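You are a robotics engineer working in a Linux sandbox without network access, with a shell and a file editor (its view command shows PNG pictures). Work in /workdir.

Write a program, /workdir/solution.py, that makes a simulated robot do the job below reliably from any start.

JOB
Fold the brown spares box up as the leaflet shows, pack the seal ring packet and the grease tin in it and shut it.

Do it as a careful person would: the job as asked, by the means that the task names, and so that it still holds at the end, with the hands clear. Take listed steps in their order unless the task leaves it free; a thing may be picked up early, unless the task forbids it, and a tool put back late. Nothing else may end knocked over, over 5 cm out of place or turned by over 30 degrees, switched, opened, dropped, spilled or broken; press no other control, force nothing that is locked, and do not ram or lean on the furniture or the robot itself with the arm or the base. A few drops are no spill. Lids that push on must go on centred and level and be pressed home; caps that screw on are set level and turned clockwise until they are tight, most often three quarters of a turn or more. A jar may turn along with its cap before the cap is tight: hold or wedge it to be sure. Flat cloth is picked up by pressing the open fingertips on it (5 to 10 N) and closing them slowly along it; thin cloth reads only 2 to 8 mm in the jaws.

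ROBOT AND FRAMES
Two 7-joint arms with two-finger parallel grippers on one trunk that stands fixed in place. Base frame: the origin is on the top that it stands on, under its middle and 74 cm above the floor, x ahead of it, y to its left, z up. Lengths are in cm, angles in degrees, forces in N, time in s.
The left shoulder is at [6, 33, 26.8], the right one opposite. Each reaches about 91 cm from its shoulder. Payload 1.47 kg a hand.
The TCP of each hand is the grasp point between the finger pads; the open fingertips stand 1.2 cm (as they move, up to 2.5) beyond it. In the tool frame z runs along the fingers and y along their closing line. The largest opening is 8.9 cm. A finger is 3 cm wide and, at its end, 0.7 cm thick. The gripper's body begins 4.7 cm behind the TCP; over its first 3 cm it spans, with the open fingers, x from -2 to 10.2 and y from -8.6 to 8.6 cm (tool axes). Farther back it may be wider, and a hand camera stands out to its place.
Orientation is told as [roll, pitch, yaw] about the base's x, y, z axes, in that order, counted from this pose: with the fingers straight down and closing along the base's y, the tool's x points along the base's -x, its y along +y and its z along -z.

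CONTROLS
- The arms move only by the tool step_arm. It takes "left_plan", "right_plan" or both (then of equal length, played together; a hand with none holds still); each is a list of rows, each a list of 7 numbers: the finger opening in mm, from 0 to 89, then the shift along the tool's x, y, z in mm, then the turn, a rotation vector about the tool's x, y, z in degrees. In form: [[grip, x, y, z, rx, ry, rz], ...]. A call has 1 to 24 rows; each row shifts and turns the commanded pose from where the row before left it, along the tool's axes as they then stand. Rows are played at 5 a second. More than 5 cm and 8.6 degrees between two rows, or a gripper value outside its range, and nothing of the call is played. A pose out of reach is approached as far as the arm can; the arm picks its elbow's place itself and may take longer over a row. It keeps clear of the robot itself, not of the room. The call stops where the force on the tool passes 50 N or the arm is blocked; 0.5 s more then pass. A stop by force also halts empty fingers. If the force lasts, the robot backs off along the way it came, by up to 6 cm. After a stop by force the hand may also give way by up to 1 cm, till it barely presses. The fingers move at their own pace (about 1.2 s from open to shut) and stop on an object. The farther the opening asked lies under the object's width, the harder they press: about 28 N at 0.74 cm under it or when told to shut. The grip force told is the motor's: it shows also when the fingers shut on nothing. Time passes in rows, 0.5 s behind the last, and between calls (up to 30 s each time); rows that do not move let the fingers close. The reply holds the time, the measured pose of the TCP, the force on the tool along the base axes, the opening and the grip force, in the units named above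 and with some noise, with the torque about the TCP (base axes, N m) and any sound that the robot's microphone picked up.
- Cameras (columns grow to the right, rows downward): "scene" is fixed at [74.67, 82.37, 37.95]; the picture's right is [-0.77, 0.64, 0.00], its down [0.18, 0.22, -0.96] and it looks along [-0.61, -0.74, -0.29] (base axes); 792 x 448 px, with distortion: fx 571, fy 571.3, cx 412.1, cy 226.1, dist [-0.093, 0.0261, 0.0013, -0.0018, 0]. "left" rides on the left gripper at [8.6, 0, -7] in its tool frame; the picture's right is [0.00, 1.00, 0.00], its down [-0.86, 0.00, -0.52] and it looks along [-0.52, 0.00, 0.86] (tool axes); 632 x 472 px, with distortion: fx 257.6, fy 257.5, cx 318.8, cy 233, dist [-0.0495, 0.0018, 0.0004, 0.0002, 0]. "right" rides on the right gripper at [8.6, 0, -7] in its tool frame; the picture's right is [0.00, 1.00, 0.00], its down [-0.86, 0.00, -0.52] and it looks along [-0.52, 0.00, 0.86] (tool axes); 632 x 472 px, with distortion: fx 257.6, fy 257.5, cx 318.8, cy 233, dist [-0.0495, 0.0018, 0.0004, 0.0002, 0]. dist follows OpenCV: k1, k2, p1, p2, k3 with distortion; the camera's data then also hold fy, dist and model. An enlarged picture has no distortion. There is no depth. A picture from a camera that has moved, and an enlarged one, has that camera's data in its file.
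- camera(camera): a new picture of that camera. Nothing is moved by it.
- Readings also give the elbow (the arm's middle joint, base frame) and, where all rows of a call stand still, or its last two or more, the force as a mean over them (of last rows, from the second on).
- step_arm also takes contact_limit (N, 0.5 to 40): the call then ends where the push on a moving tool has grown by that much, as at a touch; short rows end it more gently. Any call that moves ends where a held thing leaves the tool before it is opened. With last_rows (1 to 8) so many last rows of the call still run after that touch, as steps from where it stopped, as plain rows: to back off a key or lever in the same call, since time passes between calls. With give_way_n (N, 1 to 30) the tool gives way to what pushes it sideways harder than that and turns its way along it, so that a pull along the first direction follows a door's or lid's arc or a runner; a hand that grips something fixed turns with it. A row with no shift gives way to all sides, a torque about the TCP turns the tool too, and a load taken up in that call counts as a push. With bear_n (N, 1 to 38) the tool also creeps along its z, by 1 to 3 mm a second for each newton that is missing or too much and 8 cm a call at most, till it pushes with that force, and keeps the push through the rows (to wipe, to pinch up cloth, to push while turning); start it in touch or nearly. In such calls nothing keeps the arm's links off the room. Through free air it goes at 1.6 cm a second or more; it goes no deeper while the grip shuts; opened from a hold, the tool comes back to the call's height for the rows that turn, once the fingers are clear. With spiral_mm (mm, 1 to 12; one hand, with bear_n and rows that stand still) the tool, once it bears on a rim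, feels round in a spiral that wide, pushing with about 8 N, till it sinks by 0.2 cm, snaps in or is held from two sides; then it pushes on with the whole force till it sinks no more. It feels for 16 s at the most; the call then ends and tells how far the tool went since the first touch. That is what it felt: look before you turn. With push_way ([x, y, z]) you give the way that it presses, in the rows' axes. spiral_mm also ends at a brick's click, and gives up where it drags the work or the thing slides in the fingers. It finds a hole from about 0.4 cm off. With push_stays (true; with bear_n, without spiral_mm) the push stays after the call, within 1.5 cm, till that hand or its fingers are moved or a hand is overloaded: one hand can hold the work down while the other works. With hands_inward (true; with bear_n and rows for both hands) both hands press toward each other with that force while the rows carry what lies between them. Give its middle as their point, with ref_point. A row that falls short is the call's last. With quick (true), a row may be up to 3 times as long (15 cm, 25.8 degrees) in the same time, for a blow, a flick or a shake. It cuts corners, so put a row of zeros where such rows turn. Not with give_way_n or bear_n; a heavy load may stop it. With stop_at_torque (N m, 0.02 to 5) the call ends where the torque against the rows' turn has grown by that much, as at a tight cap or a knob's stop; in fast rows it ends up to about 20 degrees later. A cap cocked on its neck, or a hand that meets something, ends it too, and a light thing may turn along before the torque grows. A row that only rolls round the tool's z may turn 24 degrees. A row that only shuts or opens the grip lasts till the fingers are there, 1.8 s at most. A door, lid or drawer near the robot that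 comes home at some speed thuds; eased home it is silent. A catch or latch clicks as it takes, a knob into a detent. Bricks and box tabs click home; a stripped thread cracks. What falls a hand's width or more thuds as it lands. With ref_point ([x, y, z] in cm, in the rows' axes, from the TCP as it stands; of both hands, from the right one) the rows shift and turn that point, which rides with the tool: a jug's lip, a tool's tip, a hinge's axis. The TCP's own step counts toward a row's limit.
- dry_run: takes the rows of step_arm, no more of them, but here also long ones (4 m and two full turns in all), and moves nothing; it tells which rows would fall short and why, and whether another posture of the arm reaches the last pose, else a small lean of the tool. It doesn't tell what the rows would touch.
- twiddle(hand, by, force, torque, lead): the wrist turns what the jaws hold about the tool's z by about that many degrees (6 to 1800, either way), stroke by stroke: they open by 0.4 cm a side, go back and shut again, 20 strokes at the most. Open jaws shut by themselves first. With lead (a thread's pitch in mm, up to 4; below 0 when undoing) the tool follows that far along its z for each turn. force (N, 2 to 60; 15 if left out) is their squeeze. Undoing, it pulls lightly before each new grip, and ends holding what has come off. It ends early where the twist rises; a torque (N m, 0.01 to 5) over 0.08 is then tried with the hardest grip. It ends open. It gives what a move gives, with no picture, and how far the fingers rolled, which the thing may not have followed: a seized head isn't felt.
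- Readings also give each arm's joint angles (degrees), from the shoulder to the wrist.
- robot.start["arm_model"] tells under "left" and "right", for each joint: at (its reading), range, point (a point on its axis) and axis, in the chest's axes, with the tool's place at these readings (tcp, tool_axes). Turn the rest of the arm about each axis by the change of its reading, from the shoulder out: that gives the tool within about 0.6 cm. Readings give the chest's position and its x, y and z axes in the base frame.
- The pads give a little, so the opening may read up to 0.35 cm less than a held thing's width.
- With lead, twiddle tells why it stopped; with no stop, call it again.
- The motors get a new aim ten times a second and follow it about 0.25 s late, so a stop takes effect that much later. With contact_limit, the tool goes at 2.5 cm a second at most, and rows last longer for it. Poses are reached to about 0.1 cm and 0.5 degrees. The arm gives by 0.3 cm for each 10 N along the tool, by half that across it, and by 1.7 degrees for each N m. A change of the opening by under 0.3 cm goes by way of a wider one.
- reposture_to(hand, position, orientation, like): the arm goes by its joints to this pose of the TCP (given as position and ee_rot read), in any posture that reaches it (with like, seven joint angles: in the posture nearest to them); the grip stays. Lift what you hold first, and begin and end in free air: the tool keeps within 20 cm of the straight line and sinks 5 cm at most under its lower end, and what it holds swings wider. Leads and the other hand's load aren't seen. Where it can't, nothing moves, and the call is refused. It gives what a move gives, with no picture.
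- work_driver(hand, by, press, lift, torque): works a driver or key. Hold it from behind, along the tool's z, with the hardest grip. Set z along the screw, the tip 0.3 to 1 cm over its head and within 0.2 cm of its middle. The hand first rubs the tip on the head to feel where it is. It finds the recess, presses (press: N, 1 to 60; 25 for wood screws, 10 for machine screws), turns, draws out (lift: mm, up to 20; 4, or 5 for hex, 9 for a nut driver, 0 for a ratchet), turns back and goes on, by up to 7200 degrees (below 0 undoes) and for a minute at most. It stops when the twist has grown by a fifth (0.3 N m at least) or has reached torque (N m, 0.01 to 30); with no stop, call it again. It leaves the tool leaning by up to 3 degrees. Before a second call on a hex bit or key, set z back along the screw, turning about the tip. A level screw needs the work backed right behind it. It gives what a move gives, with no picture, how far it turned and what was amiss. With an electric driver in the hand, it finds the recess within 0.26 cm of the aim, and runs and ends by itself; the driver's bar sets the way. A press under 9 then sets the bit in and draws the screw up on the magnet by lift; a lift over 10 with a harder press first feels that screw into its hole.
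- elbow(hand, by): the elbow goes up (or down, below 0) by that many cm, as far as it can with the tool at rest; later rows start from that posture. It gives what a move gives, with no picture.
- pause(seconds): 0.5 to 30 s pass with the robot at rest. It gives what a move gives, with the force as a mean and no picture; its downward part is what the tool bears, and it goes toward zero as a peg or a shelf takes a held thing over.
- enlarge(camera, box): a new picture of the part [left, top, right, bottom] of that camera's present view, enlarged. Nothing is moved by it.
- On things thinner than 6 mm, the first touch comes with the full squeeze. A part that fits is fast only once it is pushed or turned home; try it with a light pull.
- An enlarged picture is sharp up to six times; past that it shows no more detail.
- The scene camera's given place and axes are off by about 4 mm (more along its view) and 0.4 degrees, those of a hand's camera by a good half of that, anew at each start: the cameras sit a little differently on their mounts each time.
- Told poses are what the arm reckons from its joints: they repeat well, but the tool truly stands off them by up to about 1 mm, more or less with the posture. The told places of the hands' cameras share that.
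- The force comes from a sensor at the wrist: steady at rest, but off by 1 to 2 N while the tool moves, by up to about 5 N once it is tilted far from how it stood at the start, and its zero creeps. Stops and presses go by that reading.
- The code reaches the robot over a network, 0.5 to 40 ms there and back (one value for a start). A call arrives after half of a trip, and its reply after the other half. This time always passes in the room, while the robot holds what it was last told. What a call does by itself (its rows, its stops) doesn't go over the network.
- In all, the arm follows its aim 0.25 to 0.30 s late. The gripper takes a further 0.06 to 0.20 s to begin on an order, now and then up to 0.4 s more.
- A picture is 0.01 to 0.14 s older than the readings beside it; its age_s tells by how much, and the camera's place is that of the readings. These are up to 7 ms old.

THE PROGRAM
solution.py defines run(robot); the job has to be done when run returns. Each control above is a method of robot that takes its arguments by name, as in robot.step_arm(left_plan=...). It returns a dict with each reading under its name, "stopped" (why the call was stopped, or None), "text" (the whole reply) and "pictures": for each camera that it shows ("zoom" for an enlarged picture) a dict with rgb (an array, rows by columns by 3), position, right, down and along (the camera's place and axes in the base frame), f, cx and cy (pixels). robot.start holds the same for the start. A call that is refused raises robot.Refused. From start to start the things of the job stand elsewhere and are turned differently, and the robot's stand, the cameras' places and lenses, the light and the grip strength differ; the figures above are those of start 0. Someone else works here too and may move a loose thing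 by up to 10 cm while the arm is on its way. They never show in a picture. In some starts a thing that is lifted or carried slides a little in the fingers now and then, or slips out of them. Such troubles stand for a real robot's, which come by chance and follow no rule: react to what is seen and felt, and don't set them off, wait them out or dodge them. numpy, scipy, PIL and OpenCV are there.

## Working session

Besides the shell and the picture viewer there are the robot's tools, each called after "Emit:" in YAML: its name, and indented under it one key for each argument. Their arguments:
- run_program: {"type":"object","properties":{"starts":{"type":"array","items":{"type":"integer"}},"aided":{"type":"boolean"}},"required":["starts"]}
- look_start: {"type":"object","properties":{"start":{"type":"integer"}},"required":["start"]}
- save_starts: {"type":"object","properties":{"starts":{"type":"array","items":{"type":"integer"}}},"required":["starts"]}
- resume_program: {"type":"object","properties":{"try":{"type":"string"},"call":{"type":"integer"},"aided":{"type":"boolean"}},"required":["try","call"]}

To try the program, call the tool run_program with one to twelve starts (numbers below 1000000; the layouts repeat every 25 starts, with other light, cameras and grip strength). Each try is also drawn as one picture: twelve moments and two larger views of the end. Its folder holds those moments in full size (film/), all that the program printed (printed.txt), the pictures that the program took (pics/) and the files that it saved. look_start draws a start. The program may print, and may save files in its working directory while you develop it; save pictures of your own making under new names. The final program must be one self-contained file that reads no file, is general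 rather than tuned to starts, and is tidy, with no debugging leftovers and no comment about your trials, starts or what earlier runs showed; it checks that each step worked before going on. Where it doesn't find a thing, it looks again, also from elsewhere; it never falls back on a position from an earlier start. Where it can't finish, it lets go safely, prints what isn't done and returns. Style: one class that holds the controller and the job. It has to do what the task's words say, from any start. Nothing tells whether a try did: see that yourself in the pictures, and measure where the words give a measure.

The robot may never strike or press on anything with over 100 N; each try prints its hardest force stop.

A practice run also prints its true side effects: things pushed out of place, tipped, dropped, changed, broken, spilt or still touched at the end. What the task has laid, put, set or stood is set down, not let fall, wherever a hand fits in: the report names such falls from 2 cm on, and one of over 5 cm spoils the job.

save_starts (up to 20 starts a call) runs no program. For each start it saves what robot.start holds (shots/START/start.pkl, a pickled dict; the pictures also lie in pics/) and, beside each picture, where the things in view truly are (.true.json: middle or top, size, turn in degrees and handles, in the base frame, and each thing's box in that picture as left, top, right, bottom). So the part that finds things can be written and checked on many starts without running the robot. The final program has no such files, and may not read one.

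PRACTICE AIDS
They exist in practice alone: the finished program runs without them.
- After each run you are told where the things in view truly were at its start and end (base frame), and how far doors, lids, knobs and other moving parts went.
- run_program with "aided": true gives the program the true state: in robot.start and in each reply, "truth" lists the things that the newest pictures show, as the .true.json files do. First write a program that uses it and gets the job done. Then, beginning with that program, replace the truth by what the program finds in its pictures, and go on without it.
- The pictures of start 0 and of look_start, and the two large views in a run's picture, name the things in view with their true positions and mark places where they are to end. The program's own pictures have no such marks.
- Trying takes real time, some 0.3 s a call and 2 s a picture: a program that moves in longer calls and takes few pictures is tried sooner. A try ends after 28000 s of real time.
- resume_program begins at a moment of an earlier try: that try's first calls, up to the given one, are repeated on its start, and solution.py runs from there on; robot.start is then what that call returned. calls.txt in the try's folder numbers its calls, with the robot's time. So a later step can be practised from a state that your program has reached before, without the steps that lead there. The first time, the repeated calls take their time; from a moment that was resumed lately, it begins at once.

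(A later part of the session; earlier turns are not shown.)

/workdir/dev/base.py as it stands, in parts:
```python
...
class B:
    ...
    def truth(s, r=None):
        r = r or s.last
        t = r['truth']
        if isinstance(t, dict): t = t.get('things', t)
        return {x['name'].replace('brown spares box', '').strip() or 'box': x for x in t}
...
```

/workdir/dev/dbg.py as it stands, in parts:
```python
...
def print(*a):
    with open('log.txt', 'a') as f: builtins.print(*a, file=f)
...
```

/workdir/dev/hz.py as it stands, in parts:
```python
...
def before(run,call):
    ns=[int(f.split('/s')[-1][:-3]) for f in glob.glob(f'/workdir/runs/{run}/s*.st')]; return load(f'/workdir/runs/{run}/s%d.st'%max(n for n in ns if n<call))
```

Emit:
run_program:
  starts: [93,88,95,80,90,83,99,86]
  aided: true

```text
start 93: the program ran to its end; ended at 1429 s after 856 calls; force stops 0; side effects: none; picture: runs/077_start93/film.png
truly, at the start (base frame, cm): brown spares box middle [15.2, -12.4, 0.2], turned -177.0 degrees; seal ring packet middle [2.4, 15.1, 0.9], turned -104.0 degrees; brown spares box inside top [15.2, -12.5, 0.3], turned -177.0 degrees; grease tin middle [14.4, 15.6, 0.9], turned -158.0 degrees; leaflet middle [44.1, -8.8, 13.3], turned -102.0 degrees; brown spares box left lid wing middle [27.2, -36.3, 0.2], turned to 0.0 degrees (shut 90.0, open 0.0); brown spares box left back ear middle [27.6, -24.0, 0.2], turned to 0.0 degrees (shut 90.0, open 0.0); marker pen middle [45.0, 34.0, 0.9], turned -70.0 degrees; brown spares box left front ear middle [26.4, 0.4, 0.2], turned to -0.0 degrees (shut 90.0, open 0.0); brown spares box left side middle [27.0, -11.8, 0.2], turned to 0.0 degrees (shut 90.0, open 0.0); brown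 spares box lid middle [16.4, -36.5, 0.2], turned to 0.0 degrees (shut 90.0, open 0.0); brown spares box back wall middle [15.8, -24.7, 0.2], turned to -0.0 degrees (shut 90.0, open 0.0); brown spares box inner wall middle [14.3, 5.9, 0.2], turned to -0.0 degrees (shut 90.0, open 0.0); brown spares box wall top middle [14.4, 2.9, 0.2], turned to -0.0 degrees (shut 90.0, open 0.0); brown spares box lid flap middle [16.9, -47.8, 0.2], turned to 0.0 degrees (shut 90.0, open 0.0); ring binder middle [47.0, -74.0, 15.9], turned -90.0 degrees
truly, at the end (base frame, cm): brown spares box inside top [23.1, 5.9, 0.3], turned -168.0 degrees; brown spares box wall top middle [21.1, 15.2, 5.5], turned to 81.4 degrees (shut 90.0, open 0.0); brown spares box lid middle [23.2, 5.4, 5.2], turned to 93.3 degrees (shut 90.0, open 0.0); brown spares box right lid wing middle [14.8, 3.9, 3.1], turned to 93.7 degrees (shut 90.0, open 0.0); brown spares box right side middle [14.1, 4.1, 2.8], turned to 89.7 degrees (shut 90.0, open 0.0); brown spares box inner wall middle [21.1, 14.8, 2.9], turned to 97.7 degrees (shut 90.0, open 0.0); brown spares box lid flap middle [21.2, 14.4, 2.7], turned to 86.6 degrees (shut 90.0, open 0.0); brown spares box front wall middle [21.0, 15.5, 2.8], turned to 89.5 degrees (shut 90.0, open 0.0); brown spares box back wall middle [25.1, -3.5, 2.8], turned to 88.2 degrees (shut 90.0, open 0.0); leaflet middle [44.3, -9.1, 13.3], turned -102.0 degrees; brown spares box left lid wing middle [31.6, 7.6, 3.1], turned to 89.7 degrees (shut 90.0, open 0.0); brown spares box left side middle [32.0, 8.0, 2.8], turned to 89.7 degrees (shut 90.0, open 0.0)
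truly, parts that move: brown spares box left lid wing turns from 90 (shut) to 0 (open) degrees: 0 at the start, -0.1 to 163.5 on the way, 89.7 at the end; brown spares box left back ear turns from 90 (shut) to 0 (open) degrees: 0 at the start, -27.9 to 163.3 on the way, 92 at the end; brown spares box left front ear turns from 90 (shut) to 0 (open) degrees: -0 at the start, -27.9 to 151.1 on the way, 89.6 at the end; brown spares box left side turns from 90 (shut) to 0 (open) degrees: 0 at the start, 0 to 146.8 on the way, 89.7 at the end; brown spares box lid turns from 90 (shut) to 0 (open) degrees: 0 at the start, -2.8 to 93.3 on the way, 93.3 at the end; brown spares box back wall turns from 90 (shut) to 0 (open) degrees: -0 at the start, -2.2 to 90.5 on the way, 88.2 at the end; brown spares box inner wall turns from 90 (shut) to 0 (open) degrees: -0 at the start, -0.1 to 108.8 on the way, 97.7 at the end; brown spares box wall top turns from 90 (shut) to 0 (open) degrees: -0 at the start, -0.1 to 97.1 on the way, 81.4 at the end

start 88: the program ran to its end; ended at 1169 s after 699 calls; force stops 0; side effects: none; picture: runs/077_start88/film.png
truly, at the start (base frame, cm): brown spares box middle [16.5, -7.0, 0.2], turned 173.0 degrees; seal ring packet middle [2.6, 21.1, 0.9], turned 29.0 degrees; brown spares box inside top [16.5, -7.1, 0.3], turned 173.0 degrees; leaflet middle [43.6, -19.4, 13.3], turned -95.0 degrees; brown spares box left front ear middle [29.8, 3.7, 0.2], turned to -0.0 degrees (shut 90.0, open 0.0); marker pen middle [45.0, 34.0, 0.9], turned -70.0 degrees; brown spares box left side middle [28.3, -8.5, 0.2], turned to 0.0 degrees (shut 90.0, open 0.0); parts bin middle [49.0, 71.0, 6.3], turned -90.0 degrees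; brown spares box front wall middle [18.1, 5.3, 0.2], turned to -0.0 degrees (shut 90.0, open 0.0); brown spares box wall top middle [18.5, 8.2, 0.2], turned to -0.0 degrees (shut 90.0, open 0.0); brown spares box inner wall middle [18.9, 11.1, 0.2], turned to -0.0 degrees (shut 90.0, open 0.0); brown spares box left back ear middle [26.7, -20.6, 0.2], turned to 0.0 degrees (shut 90.0, open 0.0)
truly, at the end (base frame, cm): brown spares box inside top [22.5, 5.9, 0.3], turned -180.0 degrees; brown spares box wall top middle [22.4, 15.4, 5.5], turned to 80.9 degrees (shut 90.0, open 0.0); brown spares box lid middle [22.5, 5.4, 5.1], turned to 94.2 degrees (shut 90.0, open 0.0); brown spares box inner wall middle [22.4, 15.0, 3.0], turned to 98.3 degrees (shut 90.0, open 0.0); brown spares box front wall middle [22.4, 15.8, 2.8], turned to 89.5 degrees (shut 90.0, open 0.0); brown spares box lid flap middle [22.4, 14.6, 2.6], turned to 85.6 degrees (shut 90.0, open 0.0); brown spares box right lid wing middle [13.9, 5.6, 3.0], turned to 95.0 degrees (shut 90.0, open 0.0); brown spares box right side middle [13.3, 6.0, 2.8], turned to 89.7 degrees (shut 90.0, open 0.0); brown spares box left front ear middle [28.7, 15.4, 2.8], turned to 89.6 degrees (shut 90.0, open 0.0); leaflet middle [43.7, -19.4, 13.3], turned -95.0 degrees; brown spares box back wall middle [22.5, -3.7, 2.8], turned to 87.8 degrees (shut 90.0, open 0.0); brown spares box left lid wing middle [31.2, 5.7, 3.0], turned to 89.9 degrees (shut 90.0, open 0.0); brown spares box left side middle [31.6, 6.1, 2.8], turned to 89.7 degrees (shut 90.0, open 0.0); marker pen middle [45.0, 34.0, 0.9], turned -70.0 degrees
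truly, parts that move: brown spares box left front ear turns from 90 (shut) to 0 (open) degrees: -0 at the start, -20.7 to 153.1 on the way, 89.6 at the end; brown spares box left side turns from 90 (shut) to 0 (open) degrees: 0 at the start, 0 to 143.8 on the way, 89.7 at the end; brown spares box front wall turns from 90 (shut) to 0 (open) degrees: -0 at the start, -0 to 90.7 on the way, 89.5 at the end; brown spares box wall top turns from 90 (shut) to 0 (open) degrees: -0 at the start, -0 to 92.4 on the way, 80.9 at the end; brown spares box inner wall turns from 90 (shut) to 0 (open) degrees: -0 at the start, -0 to 109.4 on the way, 98.3 at the end; brown spares box left back ear turns from 90 (shut) to 0 (open) degrees: 0 at the start, -20.7 to 165.3 on the way, 90.4 at the end; brown spares box back wall turns from 90 (shut) to 0 (open) degrees: -0 at the start, -1.6 to 90.6 on the way, 87.8 at the end; brown spares box left lid wing turns from 90 (shut) to 0 (open) degrees: 0 at the start, 0 to 161.8 on the way, 89.9 at the end

start 95: the program ran to its end; ended at 1187 s after 706 calls; force stops 0; side effects: none; picture: runs/077_start95/film.png
truly, at the start (base frame, cm): brown spares box middle [19.4, -10.0, 0.2], turned -2.0 degrees; seal ring packet middle [18.4, -51.5, 0.9], turned 145.0 degrees; brown spares box inside top [19.4, -9.9, 0.3], turned -2.0 degrees; grease tin middle [25.7, -36.9, 0.9], turned 155.0 degrees; brown spares box right back ear middle [31.7, 1.8, 0.2], turned to 0.0 degrees (shut 90.0, open 0.0); brown spares box right side middle [31.2, -10.5, 0.2], turned to 0.0 degrees (shut 90.0, open 0.0); brown spares box right lid wing middle [31.1, 14.0, 0.2], turned to 0.0 degrees (shut 90.0, open 0.0); brown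 spares box right front ear middle [30.8, -22.7, 0.2], turned to -0.0 degrees (shut 90.0, open 0.0); brown spares box back wall middle [19.9, 2.3, 0.2], turned to -0.0 degrees (shut 90.0, open 0.0); brown spares box lid middle [20.3, 14.1, 0.2], turned to 0.0 degrees (shut 90.0, open 0.0); parts bin middle [-19.0, -91.0, 6.3], turned 90.0 degrees; marker pen middle [-15.0, -54.0, 0.9], turned 110.0 degrees; brown spares box front wall middle [19.0, -22.4, 0.2], turned to -0.0 degrees (shut 90.0, open 0.0)
truly, at the end (base frame, cm): brown spares box inside top [24.5, -6.2, 0.3], turned -18.0 degrees; brown spares box wall top middle [21.6, -15.3, 5.5], turned to 80.8 degrees (shut 90.0, open 0.0); brown spares box lid middle [24.7, -5.7, 5.1], turned to 94.2 degrees (shut 90.0, open 0.0); brown spares box inner wall middle [21.7, -14.9, 3.0], turned to 98.4 degrees (shut 90.0, open 0.0); brown spares box front wall middle [21.5, -15.6, 2.8], turned to 89.5 degrees (shut 90.0, open 0.0); brown spares box lid flap middle [21.8, -14.5, 2.6], turned to 85.6 degrees (shut 90.0, open 0.0); brown spares box right lid wing middle [32.9, -8.7, 3.0], turned to 89.9 degrees (shut 90.0, open 0.0); brown spares box right side middle [33.2, -9.3, 2.8], turned to 89.8 degrees (shut 90.0, open 0.0); brown spares box left lid wing middle [16.5, -3.3, 3.0], turned to 94.7 degrees (shut 90.0, open 0.0); brown spares box left side middle [15.8, -3.5, 2.8], turned to 89.6 degrees (shut 90.0, open 0.0); brown spares box back wall middle [27.6, 2.9, 2.8], turned to 87.8 degrees (shut 90.0, open 0.0)
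truly, parts that move: brown spares box right back ear turns from 90 (shut) to 0 (open) degrees: 0 at the start, -27.9 to 165.1 on the way, 90.1 at the end; brown spares box right side turns from 90 (shut) to 0 (open) degrees: 0 at the start, 0 to 146.8 on the way, 89.8 at the end; brown spares box right lid wing turns from 90 (shut) to 0 (open) degrees: 0 at the start, 0 to 158.9 on the way, 89.9 at the end; brown spares box right front ear turns from 90 (shut) to 0 (open) degrees: -0 at the start, -27.9 to 150.9 on the way, 89.6 at the end; brown spares box back wall turns from 90 (shut) to 0 (open) degrees: -0 at the start, -2.2 to 90.6 on the way, 87.8 at the end; brown spares box lid turns from 90 (shut) to 0 (open) degrees: 0 at the start, -3.1 to 94.2 on the way, 94.2 at the end; brown spares box front wall turns from 90 (shut) to 0 (open) degrees: -0 at the start, -0.1 to 90.5 on the way, 89.5 at the end; brown spares box lid flap turns from 90 (shut) to 0 (open) degrees: 0 at the start, 0 to 133.4 on the way, 85.6 at the end

start 80: the program ran to its end; ended at 1382 s after 838 calls; force stops 0; side effects: none; picture: runs/077_start80/film.png
truly, at the start (base frame, cm): brown spares box middle [15.9, -1.7, 0.2], turned -175.0 degrees; seal ring packet middle [17.2, 27.0, 0.9], turned 19.0 degrees; brown spares box inside top [15.9, -1.8, 0.3], turned -175.0 degrees; grease tin middle [28.0, 26.2, 0.9], turned -17.0 degrees; marker pen middle [45.0, 34.0, 0.9], turned -70.0 degrees; parts bin middle [49.0, 71.0, 6.3], turned -90.0 degrees; brown spares box left side middle [27.6, -0.7, 0.2], turned to 0.0 degrees (shut 90.0, open 0.0); brown spares box left front ear middle [26.6, 11.5, 0.2], turned to -0.0 degrees (shut 90.0, open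 0.0); brown spares box left back ear middle [28.6, -12.9, 0.2], turned to 0.0 degrees (shut 90.0, open 0.0); leaflet middle [42.9, -25.5, 13.3], turned -99.0 degrees; brown spares box front wall middle [14.8, 10.6, 0.2], turned to -0.0 degrees (shut 90.0, open 0.0); brown spares box wall top middle [14.6, 13.6, 0.2], turned to -0.0 degrees (shut 90.0, open 0.0); brown spares box inner wall middle [14.3, 16.5, 0.2], turned to -0.0 degrees (shut 90.0, open 0.0); brown spares box back wall middle [16.9, -14.0, 0.2], turned to -0.0 degrees (shut 90.0, open 0.0); brown spares box left lid wing middle [28.6, -25.2, 0.2], turned to 0.0 degrees (shut 90.0, open 0.0)
truly, at the end (base frame, cm): brown spares box middle [22.3, 3.3, 0.2], turned -180.0 degrees; brown spares box inside top [22.3, 3.1, 0.3], turned -180.0 degrees; brown spares box wall top middle [22.3, 12.6, 5.5], turned to 81.2 degrees (shut 90.0, open 0.0); brown spares box lid middle [22.3, 2.6, 5.1], turned to 93.6 degrees (shut 90.0, open 0.0); brown spares box inner wall middle [22.3, 12.2, 2.9], turned to 98.0 degrees (shut 90.0, open 0.0); brown spares box front wall middle [22.3, 12.9, 2.8], turned to 89.5 degrees (shut 90.0, open 0.0); brown spares box lid flap middle [22.3, 11.8, 2.6], turned to 86.3 degrees (shut 90.0, open 0.0); brown spares box right lid wing middle [13.6, 2.8, 3.0], turned to 90.2 degrees (shut 90.0, open 0.0); brown spares box right side middle [13.1, 3.2, 2.8], turned to 89.6 degrees (shut 90.0, open 0.0); brown spares box left front ear middle [28.5, 12.6, 2.8], turned to 89.6 degrees (shut 90.0, open 0.0); leaflet middle [42.9, -25.5, 13.3], turned -99.0 degrees; brown spares box back wall middle [22.3, -6.5, 2.8], turned to 88.3 degrees (shut 90.0, open 0.0); brown spares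 box left lid wing middle [30.8, 2.9, 3.1], turned to 95.0 degrees (shut 90.0, open 0.0); brown spares box left side middle [31.4, 3.3, 2.8], turned to 90.0 degrees (shut 90.0, open 0.0)
truly, parts that move: brown spares box left side turns from 90 (shut) to 0 (open) degrees: 0 at the start, 0 to 143.3 on the way, 90 at the end; brown spares box left front ear turns from 90 (shut) to 0 (open) degrees: -0 at the start, -19.4 to 153.4 on the way, 89.6 at the end; brown spares box left back ear turns from 90 (shut) to 0 (open) degrees: 0 at the start, -19.3 to 164.6 on the way, 92.8 at the end; brown spares box front wall turns from 90 (shut) to 0 (open) degrees: -0 at the start, -0.1 to 90.5 on the way, 89.5 at the end; brown spares box wall top turns from 90 (shut) to 0 (open) degrees: -0 at the start, -0 to 96.7 on the way, 81.2 at the end; brown spares box inner wall turns from 90 (shut) to 0 (open) degrees: -0 at the start, -0 to 109 on the way, 98 at the end; brown spares box back wall turns from 90 (shut) to 0 (open) degrees: -0 at the start, -2.3 to 90.6 on the way, 88.3 at the end; brown spares box left lid wing turns from 90 (shut) to 0 (open) degrees: 0 at the start, -0.1 to 161.4 on the way, 95 at the end

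start 90: the program ran to its end; ended at 1293 s after 760 calls; force stops 0; side effects: none; picture: runs/077_start90/film.png
truly, at the start (base frame, cm): brown spares box middle [11.2, -15.7, 0.2], turned 2.0 degrees; seal ring packet middle [18.9, -43.7, 0.9], turned 54.0 degrees; brown spares box inside top [11.2, -15.5, 0.3], turned 2.0 degrees; grease tin middle [7.6, -53.0, 0.9], turned 102.0 degrees; brown spares box right back ear middle [22.5, -3.0, 0.2], turned to 0.0 degrees (shut 90.0, open 0.0); brown spares box right side middle [23.0, -15.2, 0.2], turned to 0.0 degrees (shut 90.0, open 0.0); brown spares box right lid wing middle [21.0, 9.2, 0.2], turned to 0.0 degrees (shut 90.0, open 0.0); marker pen middle [-25.0, -64.0, 0.9], turned 110.0 degrees; brown spares box right front ear middle [23.5, -27.5, 0.2], turned to -0.0 degrees (shut 90.0, open 0.0); brown spares box back wall middle [10.7, -3.4, 0.2], turned to -0.0 degrees (shut 90.0, open 0.0); brown spares box lid middle [10.2, 8.4, 0.2], turned to 0.0 degrees (shut 90.0, open 0.0)
truly, at the end (base frame, cm): brown spares box inside top [20.7, -6.1, 0.3], turned -1.0 degrees; brown spares box wall top middle [20.5, -15.6, 5.5], turned to 81.1 degrees (shut 90.0, open 0.0); brown spares box lid middle [20.8, -5.6, 5.1], turned to 93.7 degrees (shut 90.0, open 0.0); brown spares box inner wall middle [20.5, -15.2, 2.9], turned to 98.0 degrees (shut 90.0, open 0.0); brown spares box front wall middle [20.5, -15.9, 2.8], turned to 89.5 degrees (shut 90.0, open 0.0); brown spares box lid flap middle [20.5, -14.8, 2.6], turned to 86.2 degrees (shut 90.0, open 0.0); brown spares box right lid wing middle [29.4, -6.1, 3.0], turned to 90.2 degrees (shut 90.0, open 0.0); brown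 spares box right side middle [29.9, -6.5, 2.8], turned to 89.7 degrees (shut 90.0, open 0.0); brown spares box right back ear middle [27.2, 2.8, 2.8], turned to 93.3 degrees (shut 90.0, open 0.0); brown spares box left lid wing middle [12.2, -5.6, 3.0], turned to 94.8 degrees (shut 90.0, open 0.0); brown spares box back wall middle [21.0, 3.5, 2.8], turned to 88.3 degrees (shut 90.0, open 0.0); brown spares box left side middle [11.6, -6.0, 2.8], turned to 89.7 degrees (shut 90.0, open 0.0)
truly, parts that move: brown spares box right back ear turns from 90 (shut) to 0 (open) degrees: 0 at the start, -20.7 to 163.8 on the way, 93.3 at the end; brown spares box right side turns from 90 (shut) to 0 (open) degrees: 0 at the start, 0 to 143.8 on the way, 89.7 at the end; brown spares box right lid wing turns from 90 (shut) to 0 (open) degrees: 0 at the start, 0 to 160.9 on the way, 90.2 at the end; brown spares box right front ear turns from 90 (shut) to 0 (open) degrees: -0 at the start, -20.8 to 148 on the way, 89.6 at the end; brown spares box back wall turns from 90 (shut) to 0 (open) degrees: -0 at the start, -2.1 to 90.7 on the way, 88.3 at the end; brown spares box lid turns from 90 (shut) to 0 (open) degrees: 0 at the start, -3 to 93.7 on the way, 93.7 at the end; brown spares box lid flap turns from 90 (shut) to 0 (open) degrees: 0 at the start, 0 to 131.7 on the way, 86.2 at the end; brown spares box front wall turns from 90 (shut) to 0 (open) degrees: -0 at the start, -0 to 90.5 on the way, 89.5 at the end

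start 83: the program ran to its end; ended at 1334 s after 754 calls; force stops 1, the hardest at 50 N; side effects: none; picture: runs/077_start83/film.png
truly, at the start (base frame, cm): brown spares box middle [17.2, 16.4, 0.2], turned 7.0 degrees; seal ring packet middle [10.9, -20.2, 0.9], turned -171.0 degrees; brown spares box inside top [17.1, 16.6, 0.3], turned 7.0 degrees; grease tin middle [3.7, -10.4, 0.9], turned 94.0 degrees; brown spares box right back ear middle [27.3, 30.0, 0.2], turned to 0.0 degrees (shut 90.0, open 0.0); brown spares box right side middle [28.9, 17.9, 0.2], turned to 0.0 degrees (shut 90.0, open 0.0); brown spares box right front ear middle [30.4, 5.7, 0.2], turned to -0.0 degrees (shut 90.0, open 0.0); brown spares box right lid wing middle [24.8, 42.0, 0.2], turned to 0.0 degrees (shut 90.0, open 0.0); brown spares box inner wall middle [19.5, -1.7, 0.2], turned to -0.0 degrees (shut 90.0, open 0.0); brown spares box wall top middle [19.1, 1.2, 0.2], turned to -0.0 degrees (shut 90.0, open 0.0); brown spares box front wall middle [18.7, 4.2, 0.2], turned to -0.0 degrees (shut 90.0, open 0.0); brown spares box back wall middle [15.6, 28.6, 0.2], turned to -0.0 degrees (shut 90.0, open 0.0); brown spares box lid middle [14.1, 40.3, 0.2], turned to 0.0 degrees (shut 90.0, open 0.0)
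truly, at the end (base frame, cm): brown spares box middle [26.0, -4.8, 0.2], turned 3.0 degrees; seal ring packet middle [15.5, -18.5, 2.6], turned -143.0 degrees; brown spares box inside top [25.9, -4.6, 0.3], turned 3.0 degrees; grease tin middle [3.7, -10.4, 0.9], turned 94.0 degrees; brown spares box right lid wing middle [33.2, 20.2, 2.4], turned to 90.0 degrees (shut 90.0, open 0.0); brown spares box right front ear middle [32.7, -13.7, 2.8], turned to 89.6 degrees (shut 90.0, open 0.0); brown spares box wall top middle [26.5, -14.1, 5.5], turned to 81.9 degrees (shut 90.0, open 0.0); brown spares box right side middle [35.1, -4.2, 2.8], turned to 89.4 degrees (shut 90.0, open 0.0); brown spares box right back ear middle [31.6, 4.9, 2.8], turned to 90.2 degrees (shut 90.0, open 0.0); brown spares box inner wall middle [26.5, -13.7, 2.9], turned to 97.2 degrees (shut 90.0, open 0.0); brown spares box front wall middle [26.5, -14.5, 2.8], turned to 89.5 degrees (shut 90.0, open 0.0); brown spares box lid middle [24.5, 19.3, 0.3], turned to -1.9 degrees (shut 90.0, open 0.0); brown spares box lid flap middle [23.9, 29.0, 2.4], turned to 74.5 degrees (shut 90.0, open 0.0); brown spares box back wall middle [25.2, 7.5, 0.2], turned to 1.7 degrees (shut 90.0, open 0.0); brown spares box left lid wing middle [15.9, 19.1, 2.4], turned to 94.2 degrees (shut 90.0, open 0.0); brown spares box left back ear middle [19.1, 4.0, 2.9], turned to 93.4 degrees (shut 90.0, open 0.0)
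truly, parts that move: brown spares box right back ear turns from 90 (shut) to 0 (open) degrees: 0 at the start, -23.6 to 159.9 on the way, 90.2 at the end; brown spares box right side turns from 90 (shut) to 0 (open) degrees: 0 at the start, 0 to 144.8 on the way, 89.4 at the end; brown spares box right front ear turns from 90 (shut) to 0 (open) degrees: -0 at the start, -23.6 to 151.6 on the way, 89.6 at the end; brown spares box right lid wing turns from 90 (shut) to 0 (open) degrees: 0 at the start, 0 to 161.3 on the way, 90 at the end; brown spares box inner wall turns from 90 (shut) to 0 (open) degrees: -0 at the start, -0 to 109.2 on the way, 97.2 at the end; brown spares box wall top turns from 90 (shut) to 0 (open) degrees: -0 at the start, -0.1 to 97 on the way, 81.9 at the end; brown spares box front wall turns from 90 (shut) to 0 (open) degrees: -0 at the start, -0 to 90.5 on the way, 89.5 at the end; brown spares box back wall turns from 90 (shut) to 0 (open) degrees: -0 at the start, -0.2 to 90.5 on the way, 1.7 at the end

start 99: the program ran to its end; ended at 1784 s after 1048 calls; force stops 2, the hardest at 50 N; side effects: none; picture: runs/077_start99/film.png
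truly, at the start (base frame, cm): brown spares box middle [7.6, 16.8, 0.2], turned -180.0 degrees; seal ring packet middle [-0.6, 46.9, 0.9], turned -115.0 degrees; brown spares box inside top [7.6, 16.6, 0.3], turned -180.0 degrees; grease tin middle [22.7, 45.8, 0.9], turned -28.0 degrees; leaflet middle [36.7, 5.4, 13.3], turned -90.0 degrees; brown spares box left back ear middle [19.4, 4.5, 0.2], turned to 0.0 degrees (shut 90.0, open 0.0); brown spares box left side middle [19.4, 16.8, 0.2], turned to 0.0 degrees (shut 90.0, open 0.0); brown spares box left lid wing middle [18.4, -7.7, 0.2], turned to 0.0 degrees (shut 90.0, open 0.0); brown spares box left front ear middle [19.4, 29.0, 0.2], turned to -0.0 degrees (shut 90.0, open 0.0); marker pen middle [40.0, 59.0, 0.9], turned -70.0 degrees
truly, at the end (base frame, cm): brown spares box inside top [14.5, 9.1, 0.3], turned -169.0 degrees; brown spares box wall top middle [12.6, 18.4, 5.5], turned to 81.1 degrees (shut 90.0, open 0.0); brown spares box lid middle [14.6, 8.6, 5.1], turned to 93.6 degrees (shut 90.0, open 0.0); brown spares box inner wall middle [12.7, 18.0, 2.9], turned to 98.0 degrees (shut 90.0, open 0.0); brown spares box front wall middle [12.6, 18.7, 2.8], turned to 89.5 degrees (shut 90.0, open 0.0); brown spares box lid flap middle [12.8, 17.6, 2.6], turned to 86.4 degrees (shut 90.0, open 0.0); brown spares box right lid wing middle [6.2, 7.2, 3.0], turned to 94.2 degrees (shut 90.0, open 0.0); leaflet middle [36.3, 5.6, 13.3], turned -90.0 degrees; brown spares box right side middle [5.5, 7.4, 2.8], turned to 89.7 degrees (shut 90.0, open 0.0); brown spares box left lid wing middle [23.1, 10.6, 3.0], turned to 89.9 degrees (shut 90.0, open 0.0); brown spares box left side middle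 [23.5, 11.0, 2.8], turned to 89.8 degrees (shut 90.0, open 0.0); brown spares box back wall middle [16.4, -0.3, 2.8], turned to 88.5 degrees (shut 90.0, open 0.0); ring binder middle [42.0, -49.0, 15.9], turned -90.0 degrees
truly, parts that move: brown spares box left back ear turns from 90 (shut) to 0 (open) degrees: 0 at the start, -27.9 to 171.5 on the way, 95.8 at the end; brown spares box left side turns from 90 (shut) to 0 (open) degrees: 0 at the start, 0 to 146.7 on the way, 89.8 at the end; brown spares box left lid wing turns from 90 (shut) to 0 (open) degrees: 0 at the start, 0 to 162.6 on the way, 89.9 at the end; brown spares box left front ear turns from 90 (shut) to 0 (open) degrees: -0 at the start, -27.9 to 154.5 on the way, 89.6 at the end; brown spares box front wall turns from 90 (shut) to 0 (open) degrees: -0 at the start, -0 to 90.6 on the way, 89.5 at the end; brown spares box lid flap turns from 90 (shut) to 0 (open) degrees: 0 at the start, 0 to 130.8 on the way, 86.4 at the end; brown spares box lid turns from 90 (shut) to 0 (open) degrees: 0 at the start, -2.8 to 93.6 on the way, 93.6 at the end; brown spares box wall top turns from 90 (shut) to 0 (open) degrees: -0 at the start, -0.1 to 96.6 on the way, 81.1 at the end

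start 86: the program ran to its end; ended at 1555 s after 933 calls; force stops 0; side effects: none; picture: runs/077_start86/film.png
truly, at the start (base frame, cm): brown spares box middle [17.1, -8.4, 0.2], turned -177.0 degrees; seal ring packet middle [4.1, 18.0, 0.9], turned -76.0 degrees; brown spares box inside top [17.1, -8.5, 0.3], turned -177.0 degrees; grease tin middle [16.7, 26.1, 0.9], turned -47.0 degrees; leaflet middle [43.8, -10.6, 13.3], turned -93.0 degrees; brown spares box left front ear middle [28.2, 4.5, 0.2], turned to -0.0 degrees (shut 90.0, open 0.0); parts bin middle [49.0, 71.0, 6.3], turned -90.0 degrees; brown spares box left side middle [28.9, -7.7, 0.2], turned to 0.0 degrees (shut 90.0, open 0.0); marker pen middle [45.0, 34.0, 0.9], turned -70.0 degrees; brown spares box front wall middle [16.4, 3.9, 0.2], turned to -0.0 degrees (shut 90.0, open 0.0); brown spares box wall top middle [16.2, 6.9, 0.2], turned to -0.0 degrees (shut 90.0, open 0.0); brown spares box inner wall middle [16.0, 9.8, 0.2], turned to -0.0 degrees (shut 90.0, open 0.0); brown spares box left back ear middle [29.6, -19.9, 0.2], turned to 0.0 degrees (shut 90.0, open 0.0); brown spares box back wall middle [17.8, -20.7, 0.2], turned to -0.0 degrees (shut 90.0, open 0.0)
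truly, at the end (base frame, cm): brown spares box inside top [20.1, -0.1, 0.3], turned -173.0 degrees; brown spares box wall top middle [19.0, 9.4, 5.5], turned to 81.7 degrees (shut 90.0, open 0.0); brown spares box lid middle [20.2, -0.6, 5.1], turned to 94.0 degrees (shut 90.0, open 0.0); brown spares box inner wall middle [19.0, 9.0, 2.9], turned to 97.5 degrees (shut 90.0, open 0.0); brown spares box front wall middle [19.0, 9.7, 2.8], turned to 89.5 degrees (shut 90.0, open 0.0); brown spares box lid flap middle [19.1, 8.5, 2.6], turned to 85.9 degrees (shut 90.0, open 0.0); brown spares box right lid wing middle [11.6, -1.3, 3.0], turned to 94.6 degrees (shut 90.0, open 0.0); brown spares box right side middle [11.0, -1.0, 2.8], turned to 89.7 degrees (shut 90.0, open 0.0); brown spares box back wall middle [21.2, -9.6, 2.8], turned to 88.1 degrees (shut 90.0, open 0.0); brown spares box left lid wing middle [28.8, 0.7, 3.0], turned to 89.9 degrees (shut 90.0, open 0.0); brown spares box left side middle [29.2, 1.1, 2.8], turned to 89.7 degrees (shut 90.0, open 0.0); leaflet middle [44.8, -10.5, 13.3], turned -94.0 degrees
truly, parts that move: brown spares box left front ear turns from 90 (shut) to 0 (open) degrees: -0 at the start, -26.7 to 153.9 on the way, 89.6 at the end; brown spares box left side turns from 90 (shut) to 0 (open) degrees: 0 at the start, 0 to 145.9 on the way, 89.7 at the end; brown spares box front wall turns from 90 (shut) to 0 (open) degrees: -0 at the start, -0 to 90.6 on the way, 89.5 at the end; brown spares box wall top turns from 90 (shut) to 0 (open) degrees: -0 at the start, -0 to 97.1 on the way, 81.7 at the end; brown spares box inner wall turns from 90 (shut) to 0 (open) degrees: -0 at the start, -0 to 108.8 on the way, 97.5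 at the end; brown spares box left back ear turns from 90 (shut) to 0 (open) degrees: 0 at the start, -26.7 to 166.4 on the way, 92.6 at the end; brown spares box back wall turns from 90 (shut) to 0 (open) degrees: -0 at the start, -2.3 to 90.6 on the way, 88.1 at the end; brown spares box left lid wing turns from 90 (shut) to 0 (open) degrees: 0 at the start, 0 to 161.9 on the way, 89.9 at the end
```

```bash
cd /workdir; dev/f 077_start83 "PACK THE SEAL" 1 70 | cut -c1-240; grep -h DEV runs/077*/log.txt | cut -c1-200
```

```text
PACK THE SEAL RING PACKET
  room 1.7 [(l), (r)]
  disturbed 598 [0. 0. 0.] [-22.3 -13.1 89.]
599 l[0.3 -0. -0.1] r[-0.1 0.1 0.2] g88.8 [0.1 0.1 0.5]
600 l[0.3 0.1 -0.1] r[0. 0.2 0.] g88.4 [0.1 0.1 0.5]
601 l[0. 0.1 0.] r[0. 0. -0.2] g88.8 [0.1 0.1 0.5]
   DEV 602 right [69. -70. -29. 137. -28. 108. 49.] [128. -100. -22. 130. -39. 144. -81.] [47. -61. -22. 139. -20. 99. -148.]
   DEV 608 right [-48. -33. 42. 131. -10. 101. -100.] [-162. -108. 5. 123. 18. 163. -56.] [-88. -84. 30. 135. 37. 122. 27.]
  room 1.2 [(l), (r)]
617 l[0.1 0.1 0.] r[0.3 -0.5 -0.3] g88.8 [0.1 0.1 0.5]
620 l[0.1 0.1 0.] [0.1 0.1 0.5]
621 l[0.2 0.7 2.5] [0.1 0.1 0.5]
622 l[0.1 0.8 3.5] [0.1 0.1 0.5]
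623 l[0.2 1.3 4.6] [0.1 0.1 0.5]
624 l[0. 0.5 -0.1] [0.1 0.1 0.5]
  #632 t1070 [25.3 -6.1 2.5] err [-0.1 -0.1 -0.4] s[-22.3 -13.1]
PACK THE SEAL RING PACKET
   DEV 638 left [-17. -0. 81. 88. 22. 100. -77.] [-18. 69. 153. 107. -45. 87. -110.] [-81. 44. 160. 110. 10. 70. -152.]
   DEV 642 right [-81. 86. 150. 134. -38. 125. -107.] [-107. 81. 145. 131. -21. 107. -50.] [-123. 70. 146. 132. -12. 102. -64.]
  disturbed 652 [0. 0. 0.] [22.3 13.1 -92.]
  room 1.3 [(r), (l)]
669 r[0.6 -1.5 3.7] [0.1 0.1 0.4]
670 r[0.4 0.3 4.2] [0.1 0.1 0.4]
671 r[1.5 -0.7 4.2] [0.1 0.1 0.4]
  #679 t1195 [25.3 -6.2 2.5] err [-0.1 -0.1 -0.4] 
PACK THE SEAL RING PACKET
   DEV 682 right [-132. 67. -156. 144. 16. 95. 56.] [-29. 91. -121. 115. -43. 165. 115.] [-16. -51. -55. 129. 29. 100. -36.]
  room 1.3 [(r, array([-3., -2., 180.])), (l)]
694 r[0.3 -0.2 0.3] g76.0 [0.1 0.1 0.4]
695 r[0.4 -0. 0.6] g51.2 [0.1 0.1 0.4]
   STOP 696 step_arm stopped in row 18 (right hand): the held thing left the tool; the commanded pose is now the measured one l[0.2 -0.3 -0.6]z33.8 r[-0.2 -0.4 -0.1]z10.5
696 r[-0. -0.6 0.4] [0.1 0.1 0.4]
Trying to pack the seal ring packet: stopped in row 18 (right hand): the held thing left the tool; the commanded pose is now the measured one.
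  #704 t1266 [25.2 -6.1 2.5] err [-0.1 -0. -0.4] s?
PACK THE SEAL RING PACKET
  room 2.5 [(r, array([-3., -2., 180.])), (l)]
721 r[0.2 0.2 0.1] g76.0 [0.1 0. 0.4]
722 r[0.1 0.4 0.4] g17.6 [0.7 1.3 0.9]
Trying to pack the seal ring packet: the grasp failed.
  leaflet err? [0. 5. 0.]
  #731 t1306 [25.8 -4.9 2.9] err [-0.2 -0.1 -0.6] 
PACK THE SEAL RING PACKET
  room 2.9 [(r, array([-2.9, 2. , 180.])), (l)]
742 r[-0.2 0.1 -0.1] g76.0 [0.2 0.1 0.6]
743 r[-0.4 0.1 0.3] g17.6 [0.2 0.1 0.6]
Trying to pack the seal ring packet: the grasp failed.
  #752 t1334 [25.9 -4.8 3.4] err [-0.1 -0. -0.1] 
END t1334 real 1405 cpu 187
   DEV 9 left [-77. -26.  49.  91.  42. 138. 153.] [-24. -32.  60. 107.  93.  10.  29.] [ 25.  -8.  31.  93. 120. -17. -21.]
   DEV 228 left [114. -44. -83. 145. -35.  55.  46.] [ 98. -77. -48. 128. -23.  86.  80.] [ 85. -64. -48. 129. -10.  82.  67.]
   DEV 514 right [  48.  -40.  -34.  129. -125.  -13.  -23.] [  27.  -68.   17.  132.  -34.   61. -108.] [ 84. -56.   6. 127. -70.  99. -83.]
   DEV 745 left [114. -26. -60. 145. -29.  52. -19.] [101. -79. -25. 133. -45.  96.  70.] [ 66. -66. -21. 137. -22.  77.  47.]
   DEV 17 right [109. -44. -11. 150. 122. -57. -81.] [  80.  -76.  -25.  146.   23.   52. -129.] [  18.  -58.   -6.  140.   67.   93. -162.]
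   DEV 383 left [109. -42. -62. 139. 122. -29.  -3.] [ 62. -75. -18. 146.  38.  50.  63.] [  6. -64.  -4. 141.  74.  92.  39.]
   DEV 602 right [ 69. -70. -29. 137. -28. 108.  49.] [ 128. -100.  -22.  130.  -39.  144.  -81.] [  47.  -61.  -22.  139.  -20.   99. -148.]
   DEV 608 right [ -48.  -33.   42.  131.  -10.  101. -100.] [-162. -108.    5.  123.   18.  163.  -56.] [-88. -84.  30. 135.  37. 122.  27.]
   DEV 638 left [-17.  -0.  81.  88.  22. 100. -77.] [ -18.   69.  153.  107.  -45.   87. -110.] [ -81.   44.  160.  110.   10.   70. -152.]
   DEV 642 right [ -81.   86.  150.  134.  -38.  125. -107.] [-107.   81.  145.  131.  -21.  107.  -50.] [-123.   70.  146.  132.  -12.  102.  -64.]
   DEV 682 right [-132.   67. -156.  144.   16.   95.   56.] [ -29.   91. -121.  115.  -43.  165.  115.] [-16. -51. -55. 129.  29. 100. -36.]
   DEV 52 right [140. -53. -82. 141. -59.  67.  22.] [  96. -102.  -34.  129.  -34.  140.  -84.] [  67.  -80.  -42.  133.  -31.  121. -114.]
   DEV 69 right [143. -49. -81. 142. -56.  64. -60.] [ 86. -95. -38. 131. -34. 133. -95.] [  70.  -82.  -42.  133.  -32.  123. -111.]
   DEV 102 right [ 96. -42. -61. 155. -44.  72. -88.] [  98. -101.  -35.  128.  -35.  140.  -86.] [  61.  -72.  -43.  133.  -29.  115. -123.]
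   DEV 132 right [140. -35. -71.  98. -30.  28. -21.] [ 82. -72. -36. 137. -55.  71. -83.] [ 70. -65. -34. 139. -44.  61. -91.]
   DEV 158 right [127. -80. -76. 158. -56.  85. 126.] [108. -91. -28. 133. -39. 131.  81.] [ 92. -83. -31. 135. -36. 121.  67.]
   DEV 697 right [103. -44.  -7. 140. -18.  91. 123.] [130.   0. -51. 118.   0.  61.  13.] [116.   0. -37. 118.   0.  61.  13.]
   DEV 770 right [ 116.   12. -136.   96. -151.  -78. -159.] [ 121.  -29.  -66.  106.  -86.   -4. -102.] [101. -12. -60. 100. -94. -21. -80.]
   DEV 10 left [-77. -26.  49.  91.  42. 138. 154.] [-24. -32.  60. 107.  93.  10.  29.] [ 25.  -9.  31.  94. 120. -17. -21.]
   DEV 474 right [ 73. -46.  14. 142.  -4.  88. 108.] [ 66. -64.  -7. 153.  64.   5.  44.] [ 92. -62. -16. 136. 126. -20. -27.]
   DEV 192 right [-20. -39.  37. 129.   6. 105. 141.] [-139.  -70.    4.   77.    6.  138.  151.] [-64.  29. 139.  63.  11. 168.  15.]
   DEV 193 right [-64.  29. 139.  63.  11. 168.  15.] [-35.  99. 142. 133. -43. 122. -41.] [-48.  88. 137. 135. -38. 112. -52.]
   DEV 263 left [-78.  70. 150. 147. -42.  92.  61.] [-59.  69. 125. 131.  10.  37.  56.] [-72.  53. 128. 129.  38.  44.  36.]
   DEV 647 left [113. -69. -19. 149. -33. 102. 101.] [115. -95. -26. 132. -39. 136. -93.] [  47.  -61.  -22.  139.  -20.   99. -147.]
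   DEV 650 left [  47.  -61.  -22.  139.  -20.   99. -147.] [ 151.  -93.  -12.  126.  -24.  166. -139.] [ 20. -65.  -9. 141.  -9.  96. -86.]
   DEV 233 right [-58.  76. 151. 146. -45. 109.  99.] [-70.  92. 152. 133. -39. 133.  83.] [-97.  78. 149. 136. -34. 115.  60.]
   DEV 734 left [114. -72. -15. 151. -29. 103.  98.] [109. -92. -28. 133. -39. 132.  82.] [ 92. -83. -31. 135. -36. 121.  67.]
   DEV 768 left [-62. -30.  21. 123. -18. 111. -40.] [-131.  -53.  -20.   76.   -9.  161.  -21.] [-148.  -48.  -21.   78.  -14.  158.  -44.]
   DEV 57 right [ 98. -41. -24. 124.  10.  63.  62.] [125. -70. -40. 155.  49.  32.  25.] [106. -57. -31. 152.  68.  50.  12.]
   DEV 124 right [118. -67. -12. 149. -25. 103. 112.] [121. -97. -18. 126. -33. 124.  86.] [ 62. -71. -28. 131. -10. 100.  37.]
   DEV 127 right [ 60. -65. -37. 134.   4. 113.  36.] [124. -98. -23. 131. -39. 142. -85.] [  47.  -61.  -22.  139.  -20.   99. -148.]
   DEV 283 left [  73.  -24.  -39.  121.   -5.   90. -142.] [   2.  -53.   26.  135.  -35.   17. -124.] [  30.  -44.   12.  131.  -68.   33. -102.]
   DEV 541 left [-91.  59. 158. 147. -34.  87.  77.] [-75.  90. 151. 133. -39. 129. -12.] [-95.  79. 149. 136. -34. 117. -28.]
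   DEV 545 left [-95.  79. 149. 136. -34. 117. -28.] [-53.  98. 164. 127. -28. 133. -80.] [-106.   75.  152.  135.  -25.  113.  -71.]
   DEV 548 left [-102.   68.  152.  129.  -36.  113.  -77.] [ -41.  103.  163.  128.  -36.  151. -159.] [-74. -76.  31. 137.  32. 113.  39.]
   DEV 610 left [-78.  66. 160. 148. -34.  96.  90.] [-82.  82. 139. 133. -13.  84.  80.] [-98.  69. 140. 133.   1.  82.  64.]
   DEV 24 right [ 37.   6.  -6. 166. -57. -66. -69.] [  35.   -3.  -29.  148. -148.  -37.  -20.] [  22.   -3.  -17.  148. -147.  -37.  -22.]
   DEV 84 left [ 74. -24. -23. 134.  75.  -8. -74.] [102. -62. -42. 117.  -1.  79. -88.] [  61.  -38.  -31.  115.   32.   89. -117.]
   DEV 104 left [119. -24. -51. 107. 119. -33. -67.] [ 97. -52. -40. 126.  19.  48. -96.] [  72.  -40.  -29.  124.   43.   59. -114.]
   DEV 129 left [ 19. -37.  12. 141.  54.   2.  48.] [ 84. -84.   1. 146.   8.  75.  87.] [134. -54.  -3. 123. 152. -75. -48.]
   DEV 154 right [  48.    4.  -13.   99.    6.   91. -158.] [  79.    0.  -12.  139.    0.   41. -122.] [  63.    0.    4.  138.   -0.   42. -121.]
   DEV 227 left [  50.  -10.  -22.   97. -118.  -54.   53.] [120. -73. -19. 147. -54.  48.  63.] [  40.  -45.    6.  123. -132.  -51.  157.]
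   DEV 262 left [112. -68.  -8. 150. -21. 104. 116.] [111. -93. -27. 133. -39. 133.  83.] [ 92. -83. -31. 135. -36. 121.  67.]
   DEV 305 left [  14.  -44.   -5.  161. -135.  -38.   35.] [ 32. -65.   7. 139. -46.  50.  64.] [ 67. -33.   5. 115. 111. -76. -92.]
   DEV 314 left [112. -42. -22. 137. 132. -45. -96.] [  71.  -79.  -28.  144.   32.   44. -144.] [  10.  -56.  -14.  138.   76.   90. -173.]
   DEV 361 left [-81. -17.  34. 107.  -5. 124. -82.] [-161.  -83.   59.  106.  -29.  162.  -56.] [-145.  -52.   63.  103.   12.  168.   17.]
   DEV 392 left [ 83. -31. -31. 151.  80. -80.  60.] [ 73. -62.  -4. 143.  35.  43.  86.] [  82.  -38.  -18.  113. -150.  -50.  -97.]
   DEV 397 left [  71.  -35.  -29.  109. -144.  -42.  -99.] [100. -59. -37. 126. -72.  47. -99.] [   2.  -20.   12.   96. -141.  -43.    3.]
   DEV 761 left [  46.  -23.  -13.  126.    2.   90. -152.] [-14.   1.  71. 119.  11.  50. 135.] [ 10.   1.  47. 119.  11.  50. 134.]
   DEV 870 right [-97. -72.  47.  98.  48. 141. 150.] [-101.  -91.   28.  133.   39.  130.  106.] [-83. -81.  31. 136.  36. 119. 121.]
```

```bash
cd /workdir && grep -E "BUMP|FORCE|Trying|blocked|passed|leaflet err" runs/077*/log.txt | cut -c6-200; head -c 1500 runs/077_start83/log.txt
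```

```text
077_start80/log.txt:  leaflet err? [ 0.  1. -2.]
077_start83/log.txt:  leaflet err? [0. 2. 0.]
077_start83/log.txt:   STOP 70 step_arm stopped in row 16 (right hand): the force on the tool passed its limit at 50 N (the readings are from after th l[0.5 0.1 0.7]z2.7 r[0.2 0.5 0.3]z2.8
077_start83/log.txt:Trying to move the box: stopped in row 16 (right hand): the force on the tool passed its limit at 50 N (the readings are from after the stop); the commanded pose is now the me
077_start83/log.txt:  leaflet err? [0. 5. 0.]
077_start83/log.txt:  leaflet err? [ 0. -5.  0.]
077_start83/log.txt:Trying to pack the seal ring packet: stopped in row 18 (right hand): the held thing left the tool; the commanded pose is now the measured one.
077_start83/log.txt:Trying to pack the seal ring packet: the grasp failed.
077_start83/log.txt:  leaflet err? [0. 5. 0.]
077_start83/log.txt:Trying to pack the seal ring packet: the grasp failed.
077_start86/log.txt:   BUMP 110 leaflet [0.1 0.3 0.  0.2] reposture_to right [ 62.4 -39.6 -71.  135.9 -53.9  66.2 -97.7] [  72.4   47.  -116.2  141.6 -156.5  -43.6  -43.9]
077_start86/log.txt:   BUMP 871 leaflet [ 0.5 -0.1  0.  -0.2] step_arm None [ 48.5  -7.3  -0.2 131.9  -0.2  55.4 -48.1] [ 47.6   9.5   0.7 140.4  -0.7  30.1 -47.6] [  56.8  -64.8  -26.2  138.6  -
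077_start86/log.txt:   BUMP 874 leaflet [ 0.4 -0.1  0.  -0.2] step_arm None [ 47.6   9.5   0.7 140.4  -0.7  30.1 -47.6] [ 47.2  10.9   1.  140.3   0.3  28.7 -48.1] [  56.9  -64.2  -25.4  137.8  -
077_start86/log.txt:  leaflet err? [1. 0. 2.]
077_start90/log.txt:   STOP 650 reposture_to stopped (left hand): the arm was blocked (upper arm on something outside); the commanded pose is now the measu l[-0.9 -1.  -0.3]z36.0 r[ 0.3 -0.3 -1.3
077_start93/log.txt:   BUMP 25 leaflet [ 0.  -0.4  0.   0. ] step_arm None [ 143.6  -46.  -114.5  117.   147.2  -41.6   32.6] [ 146.7  -45.6 -114.7  116.9  146.9  -40.8   35.7] [ 82.1 -54.8 -91.6
077_start93/log.txt:   BUMP 27 leaflet [5.4 2.  0.  2.4] step_arm None [ 146.9  -45.6 -114.8  116.8  146.8  -40.9   35.9] [ 145.7  -41.1 -116.6  119.5  149.2  -35.8   44.6] [ 86.  -52.4 -91.3 149
077_start93/log.txt:   BUMP 842 leaflet [0.3 0.2 0.  0. ] step_arm None [102.3  57.3 -89.5 144.2  86.1  76.8 137.2] [104.7  58.2 -88.9 143.3  87.4  76.5 140.2] [ -25.1   26.3   11.8  120.4 -158. 
077_start93/log.txt:   BUMP 845 leaflet [-5.5 -2.   0.  -2.4] step_arm None [104.7  58.2 -88.8 143.1  87.4  76.4 140.6] [103.3  56.9 -88.  140.6  83.   78.3 131.7] [ -22.    25.6   12.1  121.3 -1
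077_start95/log.txt:   STOP 545 reposture_to stopped (left hand): the arm was blocked (upper arm on something outside); the commanded pose is now the measu l[-0.2  0.  -0.6]z35.1 r[-0.1 -0.3  0.7
077_start99/log.txt:   BUMP 56 leaflet [10.  0.  0.  0.] step_arm None [  26.7   10.2  -47.5  152.8 -133.8  -37.3  -62. ] [  24.6   26.1  -41.9  132.2 -127.4  -47.9  -58.2] [  -9.2    7.3   16.8 
077_start99/log.txt:   STOP 80 step_arm stopped in row 15 (right hand): the force on the tool passed its limit at 50 N (the readings are from after th l[0.  0.1 1.4]z2.7 r[-0.1 -1.5  2.6]z2.7
077_start99/log.txt:Trying to move the box: stopped in row 15 (right hand): the force on the tool passed its limit at 50 N (the readings are from after the stop); the commanded pose is now the me
077_start99/log.txt:   STOP 638 step_arm stopped in row 20 (right hand): the force on the tool passed its limit at 50 N (the readings are from after th l[-0.6  0.1  0.8]z2.7 r[0.4 0.1 0.5]z2.7
077_start99/log.txt:Trying to raise the wings: stopped in row 20 (right hand): the force on the tool passed its limit at 50 N (the readings are from after the stop); the commanded pose is now the
077_start99/log.txt:   BUMP 1013 leaflet [-0.6  0.1  0.   0. ] step_arm None [  78.4  -93.1  -90.8  151.   -79.2   77.1 -131.7] [  54.4  -92.6  -92.   170.5  -78.1   78.1 -136.3] [  29.1   22.3  
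077_start99/log.txt:  leaflet err? [10.  0.  0.]
077_start99/log.txt:   BUMP 1039 leaflet [-9.8  0.1  0.   0. ] step_arm None [ 78.6 -67.7 -93.  152.3 -65.9  54.9  41.3] [ 53.3 -69.5 -86.6 171.3 -66.9  57.3  36.9] [ -12.6   22.6   23.7  126.3 -
   refused 7 left [ 15. -13.  35.  98. 131.  -7. -17.] it found no way there; nothing moved
table [-38.  -42.5] [31.5 79.5] leaflet [-9.  21.5 88. ] [array([ 10.8, -20.2,   9. ]), array([  3.5, -10.5,   6. ])]
  #14 t24 [17.1 16.4  7.2] err [-0.1 -0.1 -0.2] 
RAISE THE SIDES
  room -9.0 ->  [24.5  3.   0. ] 2.5 4s
SET THE SEAL RING PACKET ASIDE
   DEV 17 right [109. -44. -11. 150. 122. -57. -81.] [  80.  -76.  -25.  146.   23.   52. -129.] [  18.  -58.   -6.  140.   67.   93. -162.]
  room 2.8 [('r', None), ('l', None)]
  disturbed 27 [0. 0. 0.] None
     . 28 l[-0.1  0.   0.1] r[-0.2 -0.1  0. ] g88.4  [0.1 0.1 0.2]
     . 29 l[-0.1  0.1  0.1] r[-0.6  0.1  0.4] g88.4 g88.4  [0.1 0.1 0.2]
  #37 t68 [17.2 16.4  7.2] err [ 0.  -0.1 -0.2] 
MOVE THE BOX
  room 1.2 [('r', None), ('l', None)]
     . 48 l[-0.  -0.2  0.5] r[-0.1  0.3  0.4]  [-0.   0.1  0.2]
     . 49 l[-0.1  2.8  7.3] r[-2.1  2.6  8. ]  [ 4.4 -8.4  0.2]
  leaflet err? [0. 2. 0.]
  #56 t98 [21.6  7.9  7.7] err [ 0.  -0.   0.2] 
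MOVE THE BOX
  room 2.8 [('r', None), ('l', None)]
     . 69 l[ 0.3 -0.1  0. ] r[ 0.3 -0.  -0.5]  [-0.   0.  -0.2]
   STOP 70 step_arm stopped in row 16 (right hand): the force on the tool passed its limit at 50 N (the readings are from after th l[0.5 0.1 0.7]z2.7 r[0.2 0.5 0.3]z2.8
     . 70 l[ 0.5 -0.1  0.6] r[0.1 0.1 0.2]  [ 1.9 -3.1 -1.9]
Trying to move the box: stopped in row 16 (right hand): the force on the tool passed its limit at 50 N (the readings are from after the stop); the commanded
```

```bash
cd /workdir && dev/pc 077_start83 3 1500 597 598 651 652 719 720; cat > /tmp/q2.py <<'E'
exec(open('dev/hz.py').read())
for n in 15,38,57,590,633,680,705,732:
    b=before('077_start83',n); print(n,b.items['seal ring packet'],b.truth['seal ring packet']['centre'],b.truth['seal ring packet'].get('yaw'),b.truth.get('marker pen',{}).get('centre'))
E
python3 /tmp/q2.py
```

```text
15 [ 10.8 -20.2   9. ] [10.9, -20.2, 0.9] -171.0 None
38 [  2.  -16.8   2. ] [2.1, -16.8, 0.9] -178.0 [-20.0, -29.0, 0.9]
57 [  2.  -16.8   2. ] [2.1, -16.8, 0.9] -178.0 [-20.0, -29.0, 0.9]
590 [  2.  -16.8   2.5] [2.1, -16.8, 0.9] -178.0 [-20.0, -29.0, 0.9]
633 [-20.2 -29.9  92. ] [2.1, -16.8, 0.9] -178.0 [-20.0, -29.0, 0.9]
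680 [ -3.5 -16.7   2. ] [-3.4, -16.7, 0.9] -177.0 [-20.0, -29.0, 0.9]
705 None [16.5, -19.9, 2.6] -147.0 [-20.0, -29.0, 0.9]
732 [ 15.3 -18.6  36.5] [15.4, -18.5, 2.6] -144.0 [-20.0, -29.0, 0.9]
```

View /tmp/a.png

```text
read_image /tmp/a.png failed: ret.returncode=1, ret.stderr=b'convert: the picture is 4500x2240 pixels; each side may be at most 4096\n'
```

```bash
cd /workdir && dev/pc 077_start83 3 520 597 598 631 632 703 704
```

```text
(no output)
```

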